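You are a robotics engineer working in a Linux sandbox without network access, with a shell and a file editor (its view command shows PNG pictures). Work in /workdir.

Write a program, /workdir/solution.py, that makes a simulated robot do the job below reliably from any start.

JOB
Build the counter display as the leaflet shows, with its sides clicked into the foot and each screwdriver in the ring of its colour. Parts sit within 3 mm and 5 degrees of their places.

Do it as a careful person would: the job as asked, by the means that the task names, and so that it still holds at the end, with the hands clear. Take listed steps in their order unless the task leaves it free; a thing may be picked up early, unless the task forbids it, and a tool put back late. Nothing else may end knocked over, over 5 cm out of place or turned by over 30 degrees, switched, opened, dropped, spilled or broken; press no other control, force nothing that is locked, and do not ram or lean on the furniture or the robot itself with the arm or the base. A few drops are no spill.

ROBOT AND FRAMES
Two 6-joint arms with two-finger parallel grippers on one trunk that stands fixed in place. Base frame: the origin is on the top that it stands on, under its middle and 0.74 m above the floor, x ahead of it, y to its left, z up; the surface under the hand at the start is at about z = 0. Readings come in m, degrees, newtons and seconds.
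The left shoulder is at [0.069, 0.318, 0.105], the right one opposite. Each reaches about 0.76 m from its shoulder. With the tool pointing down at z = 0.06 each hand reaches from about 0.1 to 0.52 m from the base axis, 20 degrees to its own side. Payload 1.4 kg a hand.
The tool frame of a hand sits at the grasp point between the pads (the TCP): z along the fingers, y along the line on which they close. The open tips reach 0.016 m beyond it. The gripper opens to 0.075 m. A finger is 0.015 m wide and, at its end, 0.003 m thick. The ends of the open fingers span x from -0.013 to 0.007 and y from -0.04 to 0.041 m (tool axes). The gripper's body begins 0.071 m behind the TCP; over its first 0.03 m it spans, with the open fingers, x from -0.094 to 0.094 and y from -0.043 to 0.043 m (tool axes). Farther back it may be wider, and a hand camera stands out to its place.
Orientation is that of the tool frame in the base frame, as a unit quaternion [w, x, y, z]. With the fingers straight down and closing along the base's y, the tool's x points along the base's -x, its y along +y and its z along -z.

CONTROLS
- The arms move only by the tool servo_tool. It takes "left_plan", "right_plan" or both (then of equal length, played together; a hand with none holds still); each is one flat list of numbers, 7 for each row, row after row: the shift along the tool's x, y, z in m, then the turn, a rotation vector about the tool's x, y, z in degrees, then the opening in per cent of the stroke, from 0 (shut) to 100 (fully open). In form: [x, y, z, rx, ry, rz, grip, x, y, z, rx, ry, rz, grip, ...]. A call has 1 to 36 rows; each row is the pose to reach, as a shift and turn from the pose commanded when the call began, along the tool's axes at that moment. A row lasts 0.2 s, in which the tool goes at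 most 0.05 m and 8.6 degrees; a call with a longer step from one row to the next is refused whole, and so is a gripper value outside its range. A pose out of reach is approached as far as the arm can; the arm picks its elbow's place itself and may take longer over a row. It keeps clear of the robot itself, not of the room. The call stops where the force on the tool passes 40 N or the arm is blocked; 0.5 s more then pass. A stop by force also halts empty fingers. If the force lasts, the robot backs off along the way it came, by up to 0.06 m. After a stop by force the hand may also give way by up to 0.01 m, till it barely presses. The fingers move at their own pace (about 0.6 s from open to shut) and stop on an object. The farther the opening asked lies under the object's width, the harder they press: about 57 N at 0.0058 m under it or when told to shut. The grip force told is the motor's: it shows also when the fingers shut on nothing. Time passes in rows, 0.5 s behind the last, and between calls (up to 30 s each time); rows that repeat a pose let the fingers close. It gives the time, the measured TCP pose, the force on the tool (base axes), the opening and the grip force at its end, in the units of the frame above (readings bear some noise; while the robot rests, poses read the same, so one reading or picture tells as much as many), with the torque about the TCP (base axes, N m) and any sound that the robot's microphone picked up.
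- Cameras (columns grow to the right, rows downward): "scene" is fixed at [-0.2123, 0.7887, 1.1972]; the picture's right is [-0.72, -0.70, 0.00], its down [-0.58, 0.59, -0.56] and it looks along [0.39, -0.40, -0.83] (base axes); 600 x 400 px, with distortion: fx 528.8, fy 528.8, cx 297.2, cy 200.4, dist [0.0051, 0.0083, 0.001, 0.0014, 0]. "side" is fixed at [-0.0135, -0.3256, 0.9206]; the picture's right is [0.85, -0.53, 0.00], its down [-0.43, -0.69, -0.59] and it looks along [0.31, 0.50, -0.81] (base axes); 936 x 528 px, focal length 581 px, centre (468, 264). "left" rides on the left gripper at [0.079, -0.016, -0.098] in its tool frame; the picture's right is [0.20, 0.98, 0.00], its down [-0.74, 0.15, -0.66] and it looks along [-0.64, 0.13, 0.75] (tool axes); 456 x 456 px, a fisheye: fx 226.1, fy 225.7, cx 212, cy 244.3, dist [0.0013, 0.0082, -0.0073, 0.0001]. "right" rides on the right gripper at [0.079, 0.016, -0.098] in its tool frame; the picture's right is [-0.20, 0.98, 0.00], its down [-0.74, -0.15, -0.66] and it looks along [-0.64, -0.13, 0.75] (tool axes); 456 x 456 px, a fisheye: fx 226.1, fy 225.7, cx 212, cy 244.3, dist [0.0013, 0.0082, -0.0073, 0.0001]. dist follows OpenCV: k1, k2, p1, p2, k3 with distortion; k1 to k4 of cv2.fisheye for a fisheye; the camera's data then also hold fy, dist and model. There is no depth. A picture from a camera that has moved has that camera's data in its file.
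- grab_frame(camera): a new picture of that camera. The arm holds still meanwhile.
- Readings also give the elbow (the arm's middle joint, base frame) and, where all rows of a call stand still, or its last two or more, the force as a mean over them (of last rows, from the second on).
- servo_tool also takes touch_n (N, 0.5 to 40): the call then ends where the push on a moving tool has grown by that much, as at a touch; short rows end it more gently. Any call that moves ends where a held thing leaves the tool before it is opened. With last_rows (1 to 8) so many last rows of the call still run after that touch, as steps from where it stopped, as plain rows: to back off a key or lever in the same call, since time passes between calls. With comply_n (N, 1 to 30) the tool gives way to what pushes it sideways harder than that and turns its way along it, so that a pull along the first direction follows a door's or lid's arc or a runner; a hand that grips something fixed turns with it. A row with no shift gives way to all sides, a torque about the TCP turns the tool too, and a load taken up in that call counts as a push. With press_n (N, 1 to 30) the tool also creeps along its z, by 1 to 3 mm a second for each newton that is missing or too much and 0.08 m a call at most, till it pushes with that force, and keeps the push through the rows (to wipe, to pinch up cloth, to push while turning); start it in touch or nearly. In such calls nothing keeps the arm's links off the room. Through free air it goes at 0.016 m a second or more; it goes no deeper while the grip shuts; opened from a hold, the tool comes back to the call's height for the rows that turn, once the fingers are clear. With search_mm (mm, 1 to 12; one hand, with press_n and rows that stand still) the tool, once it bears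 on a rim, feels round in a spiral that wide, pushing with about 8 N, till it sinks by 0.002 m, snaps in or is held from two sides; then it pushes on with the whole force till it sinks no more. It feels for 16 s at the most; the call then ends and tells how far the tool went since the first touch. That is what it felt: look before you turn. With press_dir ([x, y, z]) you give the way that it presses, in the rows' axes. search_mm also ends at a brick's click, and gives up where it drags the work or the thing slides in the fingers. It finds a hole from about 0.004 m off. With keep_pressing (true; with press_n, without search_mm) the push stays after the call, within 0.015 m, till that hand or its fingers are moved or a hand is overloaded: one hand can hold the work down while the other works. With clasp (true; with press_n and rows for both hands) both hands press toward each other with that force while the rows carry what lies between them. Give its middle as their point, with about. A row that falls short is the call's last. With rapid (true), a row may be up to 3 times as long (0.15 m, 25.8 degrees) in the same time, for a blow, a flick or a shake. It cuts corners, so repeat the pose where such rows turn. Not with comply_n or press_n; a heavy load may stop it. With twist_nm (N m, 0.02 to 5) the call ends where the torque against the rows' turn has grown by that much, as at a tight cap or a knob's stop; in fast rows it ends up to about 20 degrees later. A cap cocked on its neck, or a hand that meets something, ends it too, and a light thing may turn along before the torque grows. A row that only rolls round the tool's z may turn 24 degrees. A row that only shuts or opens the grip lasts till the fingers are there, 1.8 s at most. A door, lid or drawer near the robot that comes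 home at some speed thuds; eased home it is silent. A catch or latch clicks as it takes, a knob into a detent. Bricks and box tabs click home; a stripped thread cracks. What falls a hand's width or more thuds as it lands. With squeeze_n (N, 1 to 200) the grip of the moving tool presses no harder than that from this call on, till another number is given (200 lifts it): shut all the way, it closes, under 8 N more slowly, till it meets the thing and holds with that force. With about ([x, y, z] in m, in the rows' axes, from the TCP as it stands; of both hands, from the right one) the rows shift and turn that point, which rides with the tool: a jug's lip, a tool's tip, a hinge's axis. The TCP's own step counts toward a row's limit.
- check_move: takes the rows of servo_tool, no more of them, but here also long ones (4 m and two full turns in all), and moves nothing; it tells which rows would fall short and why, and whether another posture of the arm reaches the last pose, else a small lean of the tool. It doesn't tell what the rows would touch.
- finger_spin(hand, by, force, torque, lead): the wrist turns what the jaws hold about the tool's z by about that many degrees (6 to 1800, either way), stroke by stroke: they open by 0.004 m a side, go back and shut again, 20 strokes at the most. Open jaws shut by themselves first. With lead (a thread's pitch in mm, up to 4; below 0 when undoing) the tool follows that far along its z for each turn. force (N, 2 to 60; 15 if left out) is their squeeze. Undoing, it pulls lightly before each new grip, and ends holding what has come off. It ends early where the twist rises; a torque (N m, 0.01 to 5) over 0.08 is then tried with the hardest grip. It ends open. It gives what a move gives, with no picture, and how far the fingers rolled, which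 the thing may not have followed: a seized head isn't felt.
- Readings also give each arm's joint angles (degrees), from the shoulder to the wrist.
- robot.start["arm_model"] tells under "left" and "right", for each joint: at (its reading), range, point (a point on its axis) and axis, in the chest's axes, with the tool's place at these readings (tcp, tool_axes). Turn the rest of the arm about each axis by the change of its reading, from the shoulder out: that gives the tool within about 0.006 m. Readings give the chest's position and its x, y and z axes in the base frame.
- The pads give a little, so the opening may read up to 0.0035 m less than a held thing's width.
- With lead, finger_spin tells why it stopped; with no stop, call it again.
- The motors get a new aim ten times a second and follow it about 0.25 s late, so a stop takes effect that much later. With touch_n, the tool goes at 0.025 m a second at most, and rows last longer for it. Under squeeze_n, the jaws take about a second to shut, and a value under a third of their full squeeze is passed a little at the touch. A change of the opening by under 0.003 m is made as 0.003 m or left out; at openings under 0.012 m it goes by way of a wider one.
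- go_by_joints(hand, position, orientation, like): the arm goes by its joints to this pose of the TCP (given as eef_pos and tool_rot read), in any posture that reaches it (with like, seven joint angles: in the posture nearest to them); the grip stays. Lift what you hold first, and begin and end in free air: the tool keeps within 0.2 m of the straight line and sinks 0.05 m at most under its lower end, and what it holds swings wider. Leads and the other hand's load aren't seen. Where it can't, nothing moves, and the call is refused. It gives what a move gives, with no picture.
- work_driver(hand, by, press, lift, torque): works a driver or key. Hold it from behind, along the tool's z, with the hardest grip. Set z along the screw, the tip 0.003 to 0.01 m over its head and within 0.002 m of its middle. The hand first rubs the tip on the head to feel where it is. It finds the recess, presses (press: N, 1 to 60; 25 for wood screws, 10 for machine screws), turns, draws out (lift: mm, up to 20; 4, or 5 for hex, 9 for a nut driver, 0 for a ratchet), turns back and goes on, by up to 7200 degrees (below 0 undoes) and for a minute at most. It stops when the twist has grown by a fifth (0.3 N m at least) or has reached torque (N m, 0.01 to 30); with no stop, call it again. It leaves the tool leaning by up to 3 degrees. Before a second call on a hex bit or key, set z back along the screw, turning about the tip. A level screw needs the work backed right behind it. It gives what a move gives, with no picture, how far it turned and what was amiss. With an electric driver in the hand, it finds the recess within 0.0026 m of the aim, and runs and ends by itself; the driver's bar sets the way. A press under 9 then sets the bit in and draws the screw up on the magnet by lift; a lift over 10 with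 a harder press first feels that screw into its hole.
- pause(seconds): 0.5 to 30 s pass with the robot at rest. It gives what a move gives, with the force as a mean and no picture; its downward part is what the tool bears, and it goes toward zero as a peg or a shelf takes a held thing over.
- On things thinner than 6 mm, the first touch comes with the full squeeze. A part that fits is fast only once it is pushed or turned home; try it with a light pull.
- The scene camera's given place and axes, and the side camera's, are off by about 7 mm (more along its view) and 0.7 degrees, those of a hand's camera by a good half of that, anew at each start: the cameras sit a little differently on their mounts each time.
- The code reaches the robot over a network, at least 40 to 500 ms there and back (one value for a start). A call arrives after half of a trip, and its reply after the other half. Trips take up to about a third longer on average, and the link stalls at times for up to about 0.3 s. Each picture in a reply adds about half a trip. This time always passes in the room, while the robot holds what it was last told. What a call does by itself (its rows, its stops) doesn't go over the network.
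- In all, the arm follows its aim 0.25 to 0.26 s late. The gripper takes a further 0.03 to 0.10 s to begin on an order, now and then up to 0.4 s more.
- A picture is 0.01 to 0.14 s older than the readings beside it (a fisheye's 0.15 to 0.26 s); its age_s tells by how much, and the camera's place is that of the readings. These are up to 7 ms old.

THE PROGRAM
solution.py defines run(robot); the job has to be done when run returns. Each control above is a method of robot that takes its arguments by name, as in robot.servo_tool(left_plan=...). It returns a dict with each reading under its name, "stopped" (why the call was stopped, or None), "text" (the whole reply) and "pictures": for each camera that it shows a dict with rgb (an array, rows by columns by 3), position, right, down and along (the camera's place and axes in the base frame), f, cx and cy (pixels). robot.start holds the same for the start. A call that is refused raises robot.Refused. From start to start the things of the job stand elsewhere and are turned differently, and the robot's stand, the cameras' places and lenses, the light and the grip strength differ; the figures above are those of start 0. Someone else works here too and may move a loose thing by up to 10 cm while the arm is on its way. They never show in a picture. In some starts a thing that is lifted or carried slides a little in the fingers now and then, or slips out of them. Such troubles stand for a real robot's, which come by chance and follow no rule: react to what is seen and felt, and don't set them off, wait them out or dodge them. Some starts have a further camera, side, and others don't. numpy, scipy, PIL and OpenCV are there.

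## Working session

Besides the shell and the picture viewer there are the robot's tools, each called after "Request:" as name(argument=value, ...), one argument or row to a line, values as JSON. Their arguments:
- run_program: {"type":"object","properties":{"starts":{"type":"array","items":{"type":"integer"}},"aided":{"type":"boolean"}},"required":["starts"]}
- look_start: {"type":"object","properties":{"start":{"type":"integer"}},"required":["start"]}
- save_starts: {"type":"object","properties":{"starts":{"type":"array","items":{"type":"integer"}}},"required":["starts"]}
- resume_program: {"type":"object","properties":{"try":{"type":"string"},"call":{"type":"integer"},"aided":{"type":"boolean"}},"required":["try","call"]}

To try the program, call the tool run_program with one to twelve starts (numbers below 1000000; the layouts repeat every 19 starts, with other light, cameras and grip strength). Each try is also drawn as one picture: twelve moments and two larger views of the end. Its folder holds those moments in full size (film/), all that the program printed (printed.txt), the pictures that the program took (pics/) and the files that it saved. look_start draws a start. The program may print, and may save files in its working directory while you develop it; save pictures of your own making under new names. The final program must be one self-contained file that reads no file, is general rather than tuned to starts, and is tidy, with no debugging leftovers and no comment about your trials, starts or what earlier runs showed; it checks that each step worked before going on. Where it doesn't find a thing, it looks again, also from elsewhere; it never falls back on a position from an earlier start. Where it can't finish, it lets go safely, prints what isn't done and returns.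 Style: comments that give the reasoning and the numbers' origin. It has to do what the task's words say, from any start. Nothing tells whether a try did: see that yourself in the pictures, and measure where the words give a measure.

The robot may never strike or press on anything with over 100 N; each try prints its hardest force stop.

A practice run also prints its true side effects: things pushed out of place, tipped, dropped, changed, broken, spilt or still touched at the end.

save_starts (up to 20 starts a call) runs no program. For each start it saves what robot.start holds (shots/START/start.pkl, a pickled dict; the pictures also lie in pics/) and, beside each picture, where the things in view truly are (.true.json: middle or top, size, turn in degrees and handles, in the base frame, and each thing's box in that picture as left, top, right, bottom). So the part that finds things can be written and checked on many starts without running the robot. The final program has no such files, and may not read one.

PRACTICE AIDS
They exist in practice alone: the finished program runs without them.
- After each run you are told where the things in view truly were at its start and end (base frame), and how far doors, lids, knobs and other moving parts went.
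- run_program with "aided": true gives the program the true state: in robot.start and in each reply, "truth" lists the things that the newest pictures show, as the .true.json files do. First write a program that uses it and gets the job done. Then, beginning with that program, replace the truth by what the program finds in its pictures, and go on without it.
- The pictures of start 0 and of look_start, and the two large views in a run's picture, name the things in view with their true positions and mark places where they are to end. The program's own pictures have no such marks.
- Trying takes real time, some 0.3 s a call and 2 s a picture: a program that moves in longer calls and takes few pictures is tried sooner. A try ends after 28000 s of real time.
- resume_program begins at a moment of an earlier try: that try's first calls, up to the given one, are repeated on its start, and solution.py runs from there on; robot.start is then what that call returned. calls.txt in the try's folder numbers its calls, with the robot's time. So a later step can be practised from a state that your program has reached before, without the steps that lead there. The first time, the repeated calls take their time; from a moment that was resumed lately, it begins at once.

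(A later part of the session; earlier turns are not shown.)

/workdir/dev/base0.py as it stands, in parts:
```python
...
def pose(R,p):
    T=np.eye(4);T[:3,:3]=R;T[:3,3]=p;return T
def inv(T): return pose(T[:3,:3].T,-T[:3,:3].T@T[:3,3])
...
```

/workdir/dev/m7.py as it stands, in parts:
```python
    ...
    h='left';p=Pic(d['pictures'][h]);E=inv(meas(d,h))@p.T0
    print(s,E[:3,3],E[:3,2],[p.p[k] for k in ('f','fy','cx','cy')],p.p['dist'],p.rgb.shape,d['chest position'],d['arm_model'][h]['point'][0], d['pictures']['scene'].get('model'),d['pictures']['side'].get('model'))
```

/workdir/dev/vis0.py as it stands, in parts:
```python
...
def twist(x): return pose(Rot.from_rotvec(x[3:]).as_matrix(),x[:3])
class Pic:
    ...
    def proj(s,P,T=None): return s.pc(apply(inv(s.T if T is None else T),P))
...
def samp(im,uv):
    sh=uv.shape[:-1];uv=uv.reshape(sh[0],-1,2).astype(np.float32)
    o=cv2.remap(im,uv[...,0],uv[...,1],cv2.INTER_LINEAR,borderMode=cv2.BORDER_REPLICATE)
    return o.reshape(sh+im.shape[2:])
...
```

```bash
cd /workdir; cat > src/a_geometry.py <<'EOF'
import time

import cv2
import numpy as np
from scipy.spatial.transform import Rotation

MM = 0.001
HANDS = ("left", "right")


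class Trouble(Exception):
    """A step did not work out; the text says what was seen or felt."""


# ---------------------------------------------------------------------------------------------
# Poses (4 x 4, m and degrees; most helpers also take stacks of them)
# ---------------------------------------------------------------------------------------------

def turn(axis, degrees):
    """Pose that turns about axis 0, 1 or 2."""
    angle = np.radians(degrees)
    i, j = (axis + 1) % 3, (axis + 2) % 3
    out = np.zeros(np.shape(angle) + (4, 4))
    out[..., 3, 3] = out[..., axis, axis] = 1
    out[..., i, i] = out[..., j, j] = np.cos(angle)
    out[..., j, i] = np.sin(angle)
    out[..., i, j] = -np.sin(angle)
    return out


def shift(x=0.0, y=0.0, z=0.0):
    offset = np.stack(np.broadcast_arrays(x, y, z), -1)
    out = np.zeros(offset.shape[:-1] + (4, 4)) + np.eye(4)
    out[..., :3, 3] = offset
    return out


def inverse(pose):
    return np.linalg.inv(pose)


def carry(pose, points):
    """The points (n x 3) moved by the pose or by each pose of a stack."""
    return np.asarray(points, float) @ np.swapaxes(pose[..., :3, :3], -1, -2) + (
        pose[..., None, :3, 3] if np.ndim(points) > 1 else pose[..., :3, 3])


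def from_step(step):
    """Pose from six numbers: shift (m) and rotation vector (rad)."""
    step = np.asarray(step, float)
    out = shift(step[..., 0], step[..., 1], step[..., 2])
    out[..., :3, :3] = Rotation.from_rotvec(step[..., 3:]).as_matrix()
    return out


def to_step(pose):
    return np.concatenate([pose[..., :3, 3], Rotation.from_matrix(pose[..., :3, :3]).as_rotvec()], -1)


def gap(a, b):
    """How far two poses lie apart: m and degrees."""
    step = to_step(inverse(a) @ b)
    return np.linalg.norm(step[..., :3], axis=-1), np.degrees(np.linalg.norm(step[..., 3:], axis=-1))


def between(a, b, shares):
    """Poses on the straight way from a to b."""
    return a @ from_step(np.multiply.outer(shares, to_step(inverse(a) @ b)))


def adjoint(pose):
    """Takes a small step (see from_step) in the pose's own axes to one in the outer axes."""
    out = np.zeros((6, 6))
    out[:3, :3] = out[3:, 3:] = pose[:3, :3]
    out[:3, 3:] = np.cross(pose[:3, 3], pose[:3, :3].T).T
    return out


def heading(direction):
    return np.degrees(np.arctan2(direction[..., 1], direction[..., 0]))


def wrap(degrees):
    return (degrees + 180) % 360 - 180


def unit(vectors):
    return vectors / np.maximum(np.linalg.norm(vectors, axis=-1, keepdims=True), 1e-12)


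def ramp(x, zero, one):
    return np.clip((x - zero) / (one - zero), 0, 1)


def grid(*axes):
    """All combinations of the given values, one flat array for each argument."""
    return [a.ravel() for a in np.meshgrid(*axes, indexing="ij")]


# ---------------------------------------------------------------------------------------------
# Kinematics. Lengths and ranges are those of robot.start["arm_model"] with its joints put upright.
# Joints: base yaw, shoulder, elbow, wrist pitch, wrist yaw, roll, in the same sense for both arms.
# ---------------------------------------------------------------------------------------------

SHOULDER_OUT, UPPER_ARM, FOREARM, FOREARM_RISE, WRIST = 0.02, 0.264, 0.245, 0.06, 0.074
WRIST_TO_TCP = shift(0.044, 0, 0.1663)
DOWN = turn(1, 180)
JOINT_LOW = np.array([-148.0, -88, 2, -88, -88, -118])
JOINT_HIGH = np.array([148.0, 118, 175, 88, 88, 118])


def link_poses(base, q):
    """Poses of turret, upper arm, forearm, wrist and tool."""
    turret = base @ turn(2, q[..., 0])
    upper = turret @ shift(SHOULDER_OUT) @ turn(1, q[..., 1])
    fore = upper @ shift(z=UPPER_ARM) @ turn(1, q[..., 2] - 90)
    wrist = fore @ shift(FOREARM, 0, FOREARM_RISE) @ turn(1, q[..., 3] - 90)
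    tool = wrist @ shift(z=-WRIST) @ turn(0, -q[..., 4]) @ DOWN @ turn(2, q[..., 5]) @ WRIST_TO_TCP
    return turret, upper, fore, wrist, tool


def solve_joints(base, tool):
    """Joint angles (elbow up) for a tool pose, and the degrees left to the nearest limit."""
    centre = (inverse(base) @ tool @ inverse(WRIST_TO_TCP))[..., :3, 3]
    yaw = heading(centre)
    along = (turn(2, -yaw) @ tool)[..., :3, 2]
    wrist_yaw = -np.degrees(np.arcsin(np.clip(along[..., 1], -1, 1)))
    pitch = (np.arctan2(along[..., 0], along[..., 2]) + 0.5) % (2 * np.pi) - 0.5
    radius = np.hypot(centre[..., 0], centre[..., 1])
    out = radius - SHOULDER_OUT - WRIST * np.sin(pitch)
    up = centre[..., 2] - WRIST * np.cos(pitch)
    fore = np.hypot(FOREARM, FOREARM_RISE)
    cosine = (out ** 2 + up ** 2 - UPPER_ARM ** 2 - fore ** 2) / (2 * UPPER_ARM * fore)
    bend = np.arccos(np.clip(cosine, -1, 1))
    shoulder = np.degrees(np.arctan2(out, up) - np.arctan2(fore * np.sin(bend), UPPER_ARM + fore * np.cos(bend)))
    elbow = np.degrees(bend + np.arctan2(FOREARM_RISE, FOREARM))
    pitch = np.degrees(pitch)
    rest = inverse(turn(2, yaw) @ turn(1, pitch - 180) @ turn(0, -wrist_yaw) @ DOWN) @ tool
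    q = np.stack([yaw, shoulder, elbow, pitch - shoulder - elbow, wrist_yaw, heading(rest[..., :3, 0])], -1)
    return q, np.where(cosine < 1, joint_room(q), -1.0)


def joint_room(q):
    """Degrees to the nearest limit. Postures near the singular ones (elbow stretched, wrist turned
    square, wrist over the base axis) count as limits: small tool moves need wide joint moves there."""
    room = np.minimum(q - JOINT_LOW, JOINT_HIGH - q).min(-1)
    shoulder, fore, pitch = np.radians(np.moveaxis(np.cumsum(q[..., 1:4], -1), -1, 0))
    radius = (SHOULDER_OUT + UPPER_ARM * np.sin(shoulder) + FOREARM * np.sin(fore)
              - FOREARM_RISE * np.cos(fore) + WRIST * np.sin(pitch))
    return np.minimum.reduce([room, (q[..., 2] - 25) / 2, 78 - np.abs(q[..., 4]), (radius - 0.09) * 300])
EOF
cat > src/b_shapes.py <<'EOF'


# ---------------------------------------------------------------------------------------------
# Shapes, in mm. Outer sizes are the parts' own; details were measured in rectified close-ups.
# ---------------------------------------------------------------------------------------------

PURPLE, WOOD, RED, BLUE, YELLOW, GREEN, ORANGE, STEEL, BLACK, PAPER = range(10)
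# Kinds of edge: between two faces, round a dark opening, and between two colours on one face.
RIM, OPENING, PRINT = range(3)


class Shape:
    """What the cameras and the planner know of a thing."""

    def __init__(self):
        self.edges = np.zeros((0, 15))   # point, tangent, the normals of both faces, colour, kind, slack
        self.probes = np.zeros((0, 5))   # point, colour, +1 where that colour must be and -1 where not
        self.boxes = np.zeros((0, 2, 3))  # middle, half size
        self.shrink = 0.6 * MM           # the boxes hide the thing's own edges only this far inside

    def edge(self, a, b, normal, other, colour, kind=RIM, spacing=4.0, slack=1.0):
        """Samples along a straight edge. For an opening or a print, `other` points away from the colour."""
        a, b = np.asarray(a, float), np.asarray(b, float)
        length = np.linalg.norm(b - a)
        count = max(1, int(length / spacing))
        points = a + np.outer(np.linspace(0, 1, count + 2)[1:-1], b - a)
        rest = np.r_[(b - a) / length, unit(np.asarray(normal, float)), unit(np.asarray(other, float)), colour, kind, slack]
        self.edges = np.vstack([self.edges, np.c_[points * MM, np.tile(rest, (count, 1))]])

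    def outline(self, corners, normal, colour, kind, spacing=4.0, hole=False):
        """A closed line on a face, anticlockwise about its normal; the colour lies outside a hole."""
        corners = np.asarray(corners, float)
        for a, b in zip(corners, np.roll(corners, -1, 0)):
            self.edge(a, b, normal, np.cross(b - a, normal) * (-1 if hole else 1), colour, kind, spacing)

    def prism(self, corners, depth, colour, spacing=4.0):
        """A flat part: corners of one face, anticlockwise about `depth`, which leads to the other."""
        corners, depth = np.asarray(corners, float), np.asarray(depth, float)
        outward = unit(np.cross(np.roll(corners, -1, 0) - corners, depth))
        for k, (a, b) in enumerate(zip(corners, np.roll(corners, -1, 0))):
            if np.linalg.norm(b - a) > 4:
                self.edge(a, b, -depth, outward[k], colour, spacing=spacing)
                self.edge(a + depth, b + depth, depth, outward[k], colour, spacing=spacing)
            if np.cross(outward[k - 1], outward[k]) @ depth > 0:
                self.edge(a, a + depth, outward[k - 1], outward[k], colour, spacing=min(spacing, 3.0))

    def loft(self, profile, sides, colour, spacing=3.0):
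        """A faceted round part about z from (z, radius) pairs, with corners on the y axis."""
        angles = np.radians(90 + 360 * np.arange(sides) / sides)
        spokes = np.c_[np.cos(angles), np.sin(angles), np.zeros(sides)]
        rings = [spokes * radius + [0, 0, z] for z, radius in profile]
        for low, high in zip(rings, rings[1:]):
            faces = np.cross(np.roll(low, -1, 0) - low, high - low)
            for k in range(sides):
                self.edge(low[k], high[k], faces[k - 1], faces[k], colour, spacing=spacing)
        return rings

    def box(self, low, high):
        low, high = np.array(low) * MM, np.array(high) * MM
        self.boxes = np.concatenate([self.boxes, [[(low + high) / 2, np.abs(high - low) / 2]]])

    def probe(self, x, y, z, colour, sign=1):
        points = np.stack(grid(x, y, z), -1) * MM
        self.probes = np.vstack([self.probes, np.c_[points, np.tile([colour, sign], (len(points), 1))]])

    def skin(self, spacing=0.012):
        """Points all over the boxes, for the planner."""
        out = []
        for middle, half in self.boxes:
            axes = [np.linspace(-h, h, int(2 * h / spacing) + 2) for h in half]
            points = np.stack(grid(*axes), -1)
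            out.append(middle + points[(np.abs(points) > half - 1e-6).sum(1) >= 2])
        return np.vstack(out)


def rectangle(half_x, half_y, z, y=0.0):
    return [(-half_x, y - half_y, z), (half_x, y - half_y, z), (half_x, y + half_y, z), (-half_x, y + half_y, z)]


def circle(radius, y, z, sides):
    """A polygon whose sides touch the circle at their middles, where the samples lie."""
    angles = np.linspace(0, 2 * np.pi, sides, endpoint=False)
    radius = radius / np.cos(np.pi / sides)
    return np.c_[radius * np.cos(angles), y + radius * np.sin(angles), np.full(sides, z)]


def board(half_x, half_y, height, colour, spacing):
    shape = Shape()
    shape.prism(rectangle(half_x, half_y, 0), (0, 0, height), colour, spacing)
    shape.box((-half_x, -half_y, 0), (half_x, half_y, height))
    return shape


# The display's axes: x to its back, y to the left as seen from the front, z up.
SIDE_Y, FOOT_TOP, RAIL_TOP = 110, 26, 14
TAB_DEPTH, TENON_HEIGHT, POST_TOP, FORK_X, FORK_BOTTOM = 19, 16, 170, 51, 136
STEPS = {"three-hole rail": (12, 96), "two-hole rail": (-38, 48)}   # tenon's x, step's height on the side
# Ring colours and their y, as in the leaflet's view from above.
RINGS = {"three-hole rail": {RED: 72, BLUE: 0, YELLOW: -72}, "two-hole rail": {GREEN: 36, ORANGE: -36}}


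def foot_shape():
    shape = board(66, 130, FOOT_TOP, PURPLE, 5)
    for y in (-SIDE_Y, SIDE_Y):
        shape.outline(rectangle(35.3, 4.9, FOOT_TOP, y), (0, 0, 1), PURPLE, OPENING, 2.5, hole=True)
    shape.probe(np.linspace(-58, 58, 5), [-123, -90, -45, 0, 45, 90, 123], FOOT_TOP, PURPLE)
    shape.probe([-80, 80], np.linspace(-120, 120, 7), FOOT_TOP / 2, PURPLE, -1)
    shape.probe(np.linspace(-55, 55, 4), [-144, 144], FOOT_TOP / 2, PURPLE, -1)
    return shape


def rail_shape(rings):
    shape = board(20, 128, RAIL_TOP, WOOD, 4)
    for y in (-SIDE_Y, SIDE_Y):
        shape.outline(rectangle(10.3, 4.9, RAIL_TOP, y), (0, 0, 1), WOOD, OPENING, 2.5, hole=True)
    for colour, y in rings.items():
        shape.outline(circle(18, y, RAIL_TOP, 28), (0, 0, 1), colour, PRINT)
        shape.outline(circle(5.5, y, RAIL_TOP, 8), (0, 0, 1), colour, PRINT, hole=True)
        shape.probe([-9, 9], [y - 9, y + 9], RAIL_TOP, colour)
        shape.probe([-12, 12], y, RAIL_TOP, colour)
        shape.probe(0, [y - 12, y + 12], RAIL_TOP, colour)
        shape.probe([-12, 12], [y - 25, y + 25], RAIL_TOP, WOOD)
    shape.probe([-14, 14], [-122, -100, 100, 122], RAIL_TOP, WOOD)
    shape.probe([-32, 32], np.linspace(-120, 120, 7), RAIL_TOP / 2, WOOD, -1)
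    shape.probe(0, [-140, 140], RAIL_TOP / 2, WOOD, -1)
    return shape


def side_shape():
    """The origin lies midway between the shoulders that sit on the foot."""
    def tenon(x, z):
        top = z + TENON_HEIGHT
        return [(x - 10, z), (x - 10, top - 2), (x - 8, top), (x + 8, top), (x + 10, top - 2), (x + 10, z)]

    profile = [(-62, 0), (-62, 48), *tenon(*STEPS["two-hole rail"]), (-14, 48), (-14, 96),
               *tenon(*STEPS["three-hole rail"]), (40, 96), (40, POST_TOP), (46, POST_TOP), (48, POST_TOP - 3),
               (48, FORK_BOTTOM), (54, FORK_BOTTOM), (54, POST_TOP - 3), (56, POST_TOP), (62, POST_TOP), (62, 0),
               (35, 0), (35, 3 - TAB_DEPTH), (32, -TAB_DEPTH), (-32, -TAB_DEPTH), (-35, 3 - TAB_DEPTH), (-35, 0)]
    shape = Shape()
    shape.prism([(x, -4.5, z) for x, z in profile], (0, 9, 0), WOOD, 3.5)
    for x0, x1, z0, z1 in [(-35, 35, -TAB_DEPTH, 0), (-62, 62, 0, 48), (-14, 62, 48, 96), (-48, -28, 48, 64),
                           (2, 22, 96, 112), (40, 62, 96, POST_TOP)]:
        shape.box((x0, -4.5, z0), (x1, 4.5, z1))
    shape.probe([-56, -30, 0, 30, 56], 0, [8, 40], WOOD)
    shape.probe([-7, 25, 56], 0, [65, 90], WOOD)
    shape.probe([46, 56], 0, [110, 130], WOOD)
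    shape.probe([44, 58], 0, [150, 165], WOOD)
    shape.probe(-38, 0, 57, WOOD)
    shape.probe(12, 0, 105, WOOD)
    for x, z in [(-72, 35), (-60, 62), (-38, 78), (-26, 90), (-10, 110), (12, 126), (28, 140), (28, 165),
                 (51, 182), (73, 165), (73, 130), (73, 95), (73, 60)]:
        shape.probe(x, 0, z, WOOD, -1)
    return shape


def sign_shape():
    """The origin lies at the middle of the lower edge. Both faces bear the same print."""
    shape = board(2.5, 130, 110, PURPLE, 5)
    shape.probe(0, np.linspace(-118, 118, 7), [22, 98], PURPLE)
    shape.probe(0, [-118, 118], [47, 72], PURPLE)
    shape.probe(0, np.linspace(-118, 118, 7), 120, PURPLE, -1)
    shape.probe(0, [-140, 140], [30, 60, 95], PURPLE, -1)
    return shape


def rest_shape():
    shape = board(138, 88, 25, WOOD, 6)
    shape.probe(np.linspace(-128, 128, 6), [-40, 35, 80], 25, WOOD)
    shape.probe([-152, 152], np.linspace(-75, 75, 4), 12, WOOD, -1)
    shape.probe(np.linspace(-120, 120, 5), [-102, 102], 12, WOOD, -1)
    return shape


def driver_shape(colour, stubby):
    """z runs from the handle's front face toward its butt; lying on a flat, x is up."""
    if stubby:
        handle, butt, shaft, blade, radius = [(0, 10), (5, 14.4), (9, 14.4), (18, 11.5), (29, 14.4), (39, 14.4), (50, 11)], 56, 40, 13, 3.0
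    else:
        handle, butt, shaft, blade, radius = [(0, 9.5), (6, 14.4), (12, 14.4), (30, 11), (52, 14.4), (93, 14.4)], 100, 100, 12, 2.75
    shape = Shape()
    shape.shaft, shape.butt, shape.shrink = shaft * MM, butt * MM, 5 * MM
    rings = shape.loft(handle, 6, colour)
    for k in range(6):
        for ring, inner, kind in ((rings[0], rings[1], RIM), (rings[-1], rings[-2], PRINT)):
            along = ring[k] - ring[k - 1]
            face = np.cross(along, (inner[k] - ring[k]) * (1 if kind == RIM else -1))
            shape.edge(ring[k - 1], ring[k], face, (0, 0, -1 if kind == RIM else 1), colour, kind, 3)
    shape.loft([(blade - shaft, radius), (0, radius)], 12, STEEL, 4)
    shape.loft([(1 - shaft, radius - 0.8), (blade - shaft, radius - 0.4)], 12, BLACK, 2)
    shape.box((-12.5, -14.4, 0), (12.5, 14.4, butt))
    shape.box((-radius, -radius, -shaft), (radius, radius, 0))
    for z in np.linspace(6, butt - 13, 6):
        shape.probe(0, [-7, 7], z, colour)
        shape.probe(0, [-22, 22], z, colour, -1)
    shape.probe(0, [-7, 7], [-14, butt + 8], colour, -1)
    shape.probe(0, 0, [4 - shaft, 8 - shaft], BLACK)
    return shape


LEAFLET_LEAN = 26.8   # an A3 sheet (297 mm) that stands 265 mm high


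def leaflet_shape():
    """The origin lies at the middle of the lower edge, z up the sheet, x into it."""
    shape = Shape()
    shape.outline([(0, 210, 1), (0, -210, 1), (0, -210, 297), (0, 210, 297)], (-1, 0, 0), PAPER, PRINT, 8)
    shape.box((0, -210, 0), (3, 210, 297))
    shape.probe(0, [-195, -10, 20, 195], [8, 40, 80], PAPER)
    shape.probe(0, np.linspace(-190, 190, 7), -14, PAPER, -1)
    shape.probe(0, [-224, 224], [10, 40], PAPER, -1)
    shape.probe(0, np.linspace(-155, -45, 5), 76, PURPLE)
    shape.probe(0, [-150, -50], 30, WOOD)
    shape.probe(0, np.linspace(-155, -45, 5), [7, 105], PURPLE, -1)
    return shape
EOF
cat > dev/fing.py <<'EOF'
from vis0 import *
import sys
from scipy.sparse import lil_matrix
MOUNT=np.eye(4);MOUNT[:3]=[[.2028,-.7386,-.643,.0785],[.9792,.153,.1332,-.0163],[0,-.6566,.7542,-.0978]]
u,_,v=np.linalg.svd(MOUNT[:3,:3]);MOUNT[:3,:3]=u@v
Mi=np.diag([1,-1,1,1.]);MT={'left':MOUNT,'right':Mi@MOUNT@np.diag([-1,1,1,1.])}
log,fr,fing=pickle.load(open('runs/004_start0/log.pkl','rb'))
V=[];G={}
for s in range(38):
    st=pickle.load(open(f'shots/{s}/start.pkl','rb'))
    for h in MT: V.append((Pic(st['pictures'][h]),h,st[h+'_width'],G.setdefault((s,h),len(G))))
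for r,g in fing:
    h=list(g['pictures'])[0]
    for _ in range(1): V.append((Pic(g['pictures'][h]),h,r[h+'_width'],G[(0,h)]))
def ray(p,h,X,Y):
    uv=np.array([50+(X+.5)/2.5-.5,180+(Y+.5)/2.5-.5]);x=(uv-[212,244.3])/[226.1,225.7];t=np.linalg.norm(x);d=np.r_[x/t*np.sin(t),np.cos(t)];return MT[h][:3,:3]@d
for n,a,b,sg in (('tipA',(267,59),(425,85),-1),('kinkA',(213,125),(398,158),-1),('c1A',(50,277),(293,312),-1),('c2A',(33,316),(283,345),-1),('tipB',(577,112),(434,85),1),('c1B',(742,335),(576,330),1),('c2B',(769,418),(596,437),1)):
    d1,d2=ray(0,'left',*a),ray(0,'left',*b);t=np.linalg.lstsq(np.c_[d1,-d2],[0,sg*.0375,0],rcond=None)[0];print(n,(MOUNT[:3,3]+t[1]*d2)*1000)
EOF
python3 dev/fing.py
```

```text
tipA [ 7.8426  2.9568 13.5983]
kinkA [  6.528   -2.9642 -12.6795]
c1A [ 10.3372 -18.3935 -53.9483]
c2A [  9.8747 -19.1076 -59.2808]
tipB [ 7.3929  5.2992 15.0082]
c1B [  7.9552  26.7357 -50.4531]
c2B [  6.3094  27.5695 -68.9383]
```

```bash
cd /workdir; cat >> dev/fing.py <<'EOF'
for r,g in log:
    h=list(g['pictures'])[0];V.append((Pic(g['pictures'][h]),h,r[h+'_width'],G[(0,h)]))
X0=np.array([[7,0,15.5],[7,1.8,15.5],[7,7,-12],[8,23,-52],[8,23.5,-59],[-5,0,15.5],[-30,0,-18],[-52,1,-42]],float)
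SEG=[(0,1,1,(0,0,1)),(1,2,6,(0,1,0)),(2,3,12,(0,1,0)),(3,4,2,(0,1,0)),(0,5,2,(0,-1,1)),(5,6,7,(0,-1,0)),(6,7,7,(0,-1,0))]
IA,IB,TT,NN,SI=[],[],[],[],[]
for k,(a,b,n,N) in enumerate(SEG):
    for t in np.linspace(0,1,n+2)[1:-1]: IA.append(a);IB.append(b);TT.append(t);NN.append(N);SI.append(k)
IA,IB,TT,NN,SI=map(np.array,(IA,IB,TT,NN,SI))
def pts(X,w):
    P=(X[IA]*(1-TT[:,None])+X[IB]*TT[:,None])/1000+[0,w/2,0];D=X[IB]-X[IA];D/=np.linalg.norm(D,axis=1)[:,None];m=[1,-1,1]
    return np.r_[P,P*m],np.r_[D,D*m],np.r_[NN,NN*m]
def meas_e(p,T,P,D,N,R):
    uv=p.proj(P,T);t=p.proj(P+D*1e-4,T)-uv;t/=np.linalg.norm(t,axis=1)[:,None]
    n=np.c_[-t[:,1],t[:,0]];n*=np.sign(((p.proj(P+N*1e-4,T)-uv)*n).sum(1))[:,None]
    s=np.arange(-R-3,R+3.01,.5);g=uv[:,None]+s[None,:,None]*n[:,None]
    c=sum(samp(p.im,g+k*t[:,None]) for k in (-.7,0,.7)).mean(2)/3
    Gd=cv2.GaussianBlur(c[:,2:]-c[:,:-2],(5,1),1.0)[:,5:-5]
    sc=Gd*(c[:,2:-10]<75)*(c[:,10:-2]>70)*np.exp(-.5*(s[6:-6]/R)**2);k=np.clip(sc.argmax(1),1,Gd.shape[1]-2);i=np.arange(len(k));ok=sc[i,k]>5
    for _ in range(2): k=np.clip(k+np.stack([Gd[i,k-1],Gd[i,k],Gd[i,k+1]]).argmax(0)-1,1,Gd.shape[1]-2)
    a,b,c=Gd[i,k-1],Gd[i,k],Gd[i,k+1];off=s[6:-6][k]+.5*np.clip(.5*(a-c)/np.minimum(a-2*b+c,-1e-6),-1,1)
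    return uv+off[:,None]*n,n,ok
ng=len(G);M=np.zeros((ng,6));X=X0.copy();S6=np.array([.0023]*3+[.0045]*3)
for it,R in enumerate((16,10,6,4,3,2.5,2,2)):
    obs=[]
    for p,h,w,g in V:
        q,n,ok=meas_e(p,MT[h]@twist(M[g]),*pts(X,w),R)
        if w<.04: ok&=np.r_[SI,SI]<4
        if w<.004: ok&=np.r_[SI,SI]>0
        obs.append((q,n,ok))
    for _ in range(3):
        H=np.zeros((24+6*ng,)*2);b=np.zeros(24+6*ng);RS=[]
        for (p,h,w,g),(q,n,ok) in zip(V,obs):
            f=lambda X,m:((p.proj(pts(X,w)[0],MT[h]@twist(m))-q)*n).sum(1)
            r=f(X,M[g]);J=np.zeros((len(r),30))
            for j in range(24): J[:,j]=(f(X+np.eye(24)[j].reshape(8,3)*.01,M[g])-r)/.01
            for j in range(6): J[:,24+j]=(f(X,M[g]+np.eye(6)[j]*1e-5)-r)/1e-5
            W=ok/(1+(r/(R/4))**2)/.6**2*(.1 if w>.07 and g<2 else 1 if g>=2 else 8);ix=np.r_[0:24,24+6*g:30+6*g];H[np.ix_(ix,ix)]+=J.T@(J*W[:,None]);b[ix]+=J.T@(W*r);RS.append(np.where(ok,r,np.nan))
        sx=np.full((8,3),3.);sx[[0,5],1]=.02
        if it<2: sx*=.1
        pr=np.r_[1/sx.ravel()**2,np.tile(1/S6**2,ng)];d=np.linalg.solve(H+np.diag(pr),-b-pr*np.r_[(X-X0).ravel(),M.ravel()])
        X+=d[:24].reshape(8,3);M+=d[24:].reshape(-1,6)
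RS=np.array(RS);print(X.round(2));print(np.nanmedian(np.abs(RS)),M.mean(0)*1000,M.std(0)*1000)
print(np.nanmedian(RS[:76:2],0).round(1));print(np.nanmedian(RS[1:76:2],0).round(1))
print('per picture',np.nanmean(RS[88:114,1:19],1).round(2))
print('open',[np.nanmedian(np.abs(r)).round(2) for r in RS[76:88]])
EOF
python3 dev/fing.py 2>&1 | grep -v Warn | tail -n +8
```

```text
[[  6.99   0.    14.33]
 [  6.84   2.76  13.92]
 [  7.17   7.32 -13.14]
 [  7.26  22.36 -49.48]
 [  4.09  26.05 -53.59]
 [ -4.17   0.    14.39]
 [-17.84   0.06  -0.85]
 [-53.61   2.54 -40.4 ]]
0.0982675449660421 [ 0.1998  0.1498 -0.0917 -0.0969  0.9449  1.0031] [2.3206 2.3868 4.7959 2.5217 1.8675 3.3317]
[-0.   0.   0.  -0.   0.   0.   0.   0.  -0.  -0.1 -0.  -0.  -0.  -0.  -0.  -0.  -0.   0.  -0.   0.  -0.  -0.  -0.   0.  -0.   0.  -0.  -0.1 -0.1 -0.1  0.
  0.   0.   0.  -0.   0.  -0.1  0.  -0.1 -0.  -0.  -0.  -0.  -0.   0.   0.   0.   0.   0.   0.1  0.1  0.1  0.1  0.1  0.1  0.2 -0.3 -0.9  0.  -0.  -0.1 -0.1
 -0.  -0.   0.  -0.1 -0.1  0.   0.1  0.1  0.   0.1 -0.   0. ]
[ 0.   0.1  0.   0.   0.   0.  -0.   0.   0.   0.   0.   0.   0.   0.   0.   0.1  0.   0.   0.1 -0.4 -0.8 -0.  -0.1  0.   0.  -0.   0.  -0.  -0.  -0.1  0.1
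  0.1  0.   0.  -0.  -0.1 -0.1 -0.2 -0.1 -0.1 -0.   0.  -0.   0.  -0.  -0.1 -0.  -0.   0.  -0.   0.  -0.1 -0.   0.   0.   0.1  0.2  0.1 -0.1 -0.1  0.1 -0.
 -0.   0.   0.  -0.2 -0.  -0.   0.1 -0.   0.1  0.   0.1  0. ]
per picture [ 0.09  0.01  0.06  0.06  0.06  0.02  0.04  0.02 -0.    0.    0.07  0.07  0.04 -0.01  0.1   0.09  0.02  0.04 -0.07  0.09  0.04  0.13  0.07  0.03  0.    0.07]
open [np.float64(0.09), np.float64(0.11), np.float64(0.1), np.float64(0.27), np.float64(1.66), np.float64(0.12), np.float64(0.09), np.float64(0.07), np.float64(0.05), np.float64(0.24), np.float64(1.77), np.float64(0.1)]
```

```bash
cd /workdir; ls; ls src dev runs
```

```text
dev
pics
runs
shots
solution.py
src
start0
v
dev:
base0.py
col.py
e1.py
e2.py
e3.py
fing.py
k0.py
m1.py
m2.py
m3.py
m4.py
m5.py
m6.py
m7.py
m8.py
plot.py
sheet.py
vis0.py

runs:
002_start12
003_start12
004_start0
005_start14

src:
a_geometry.py
b_shapes.py
```

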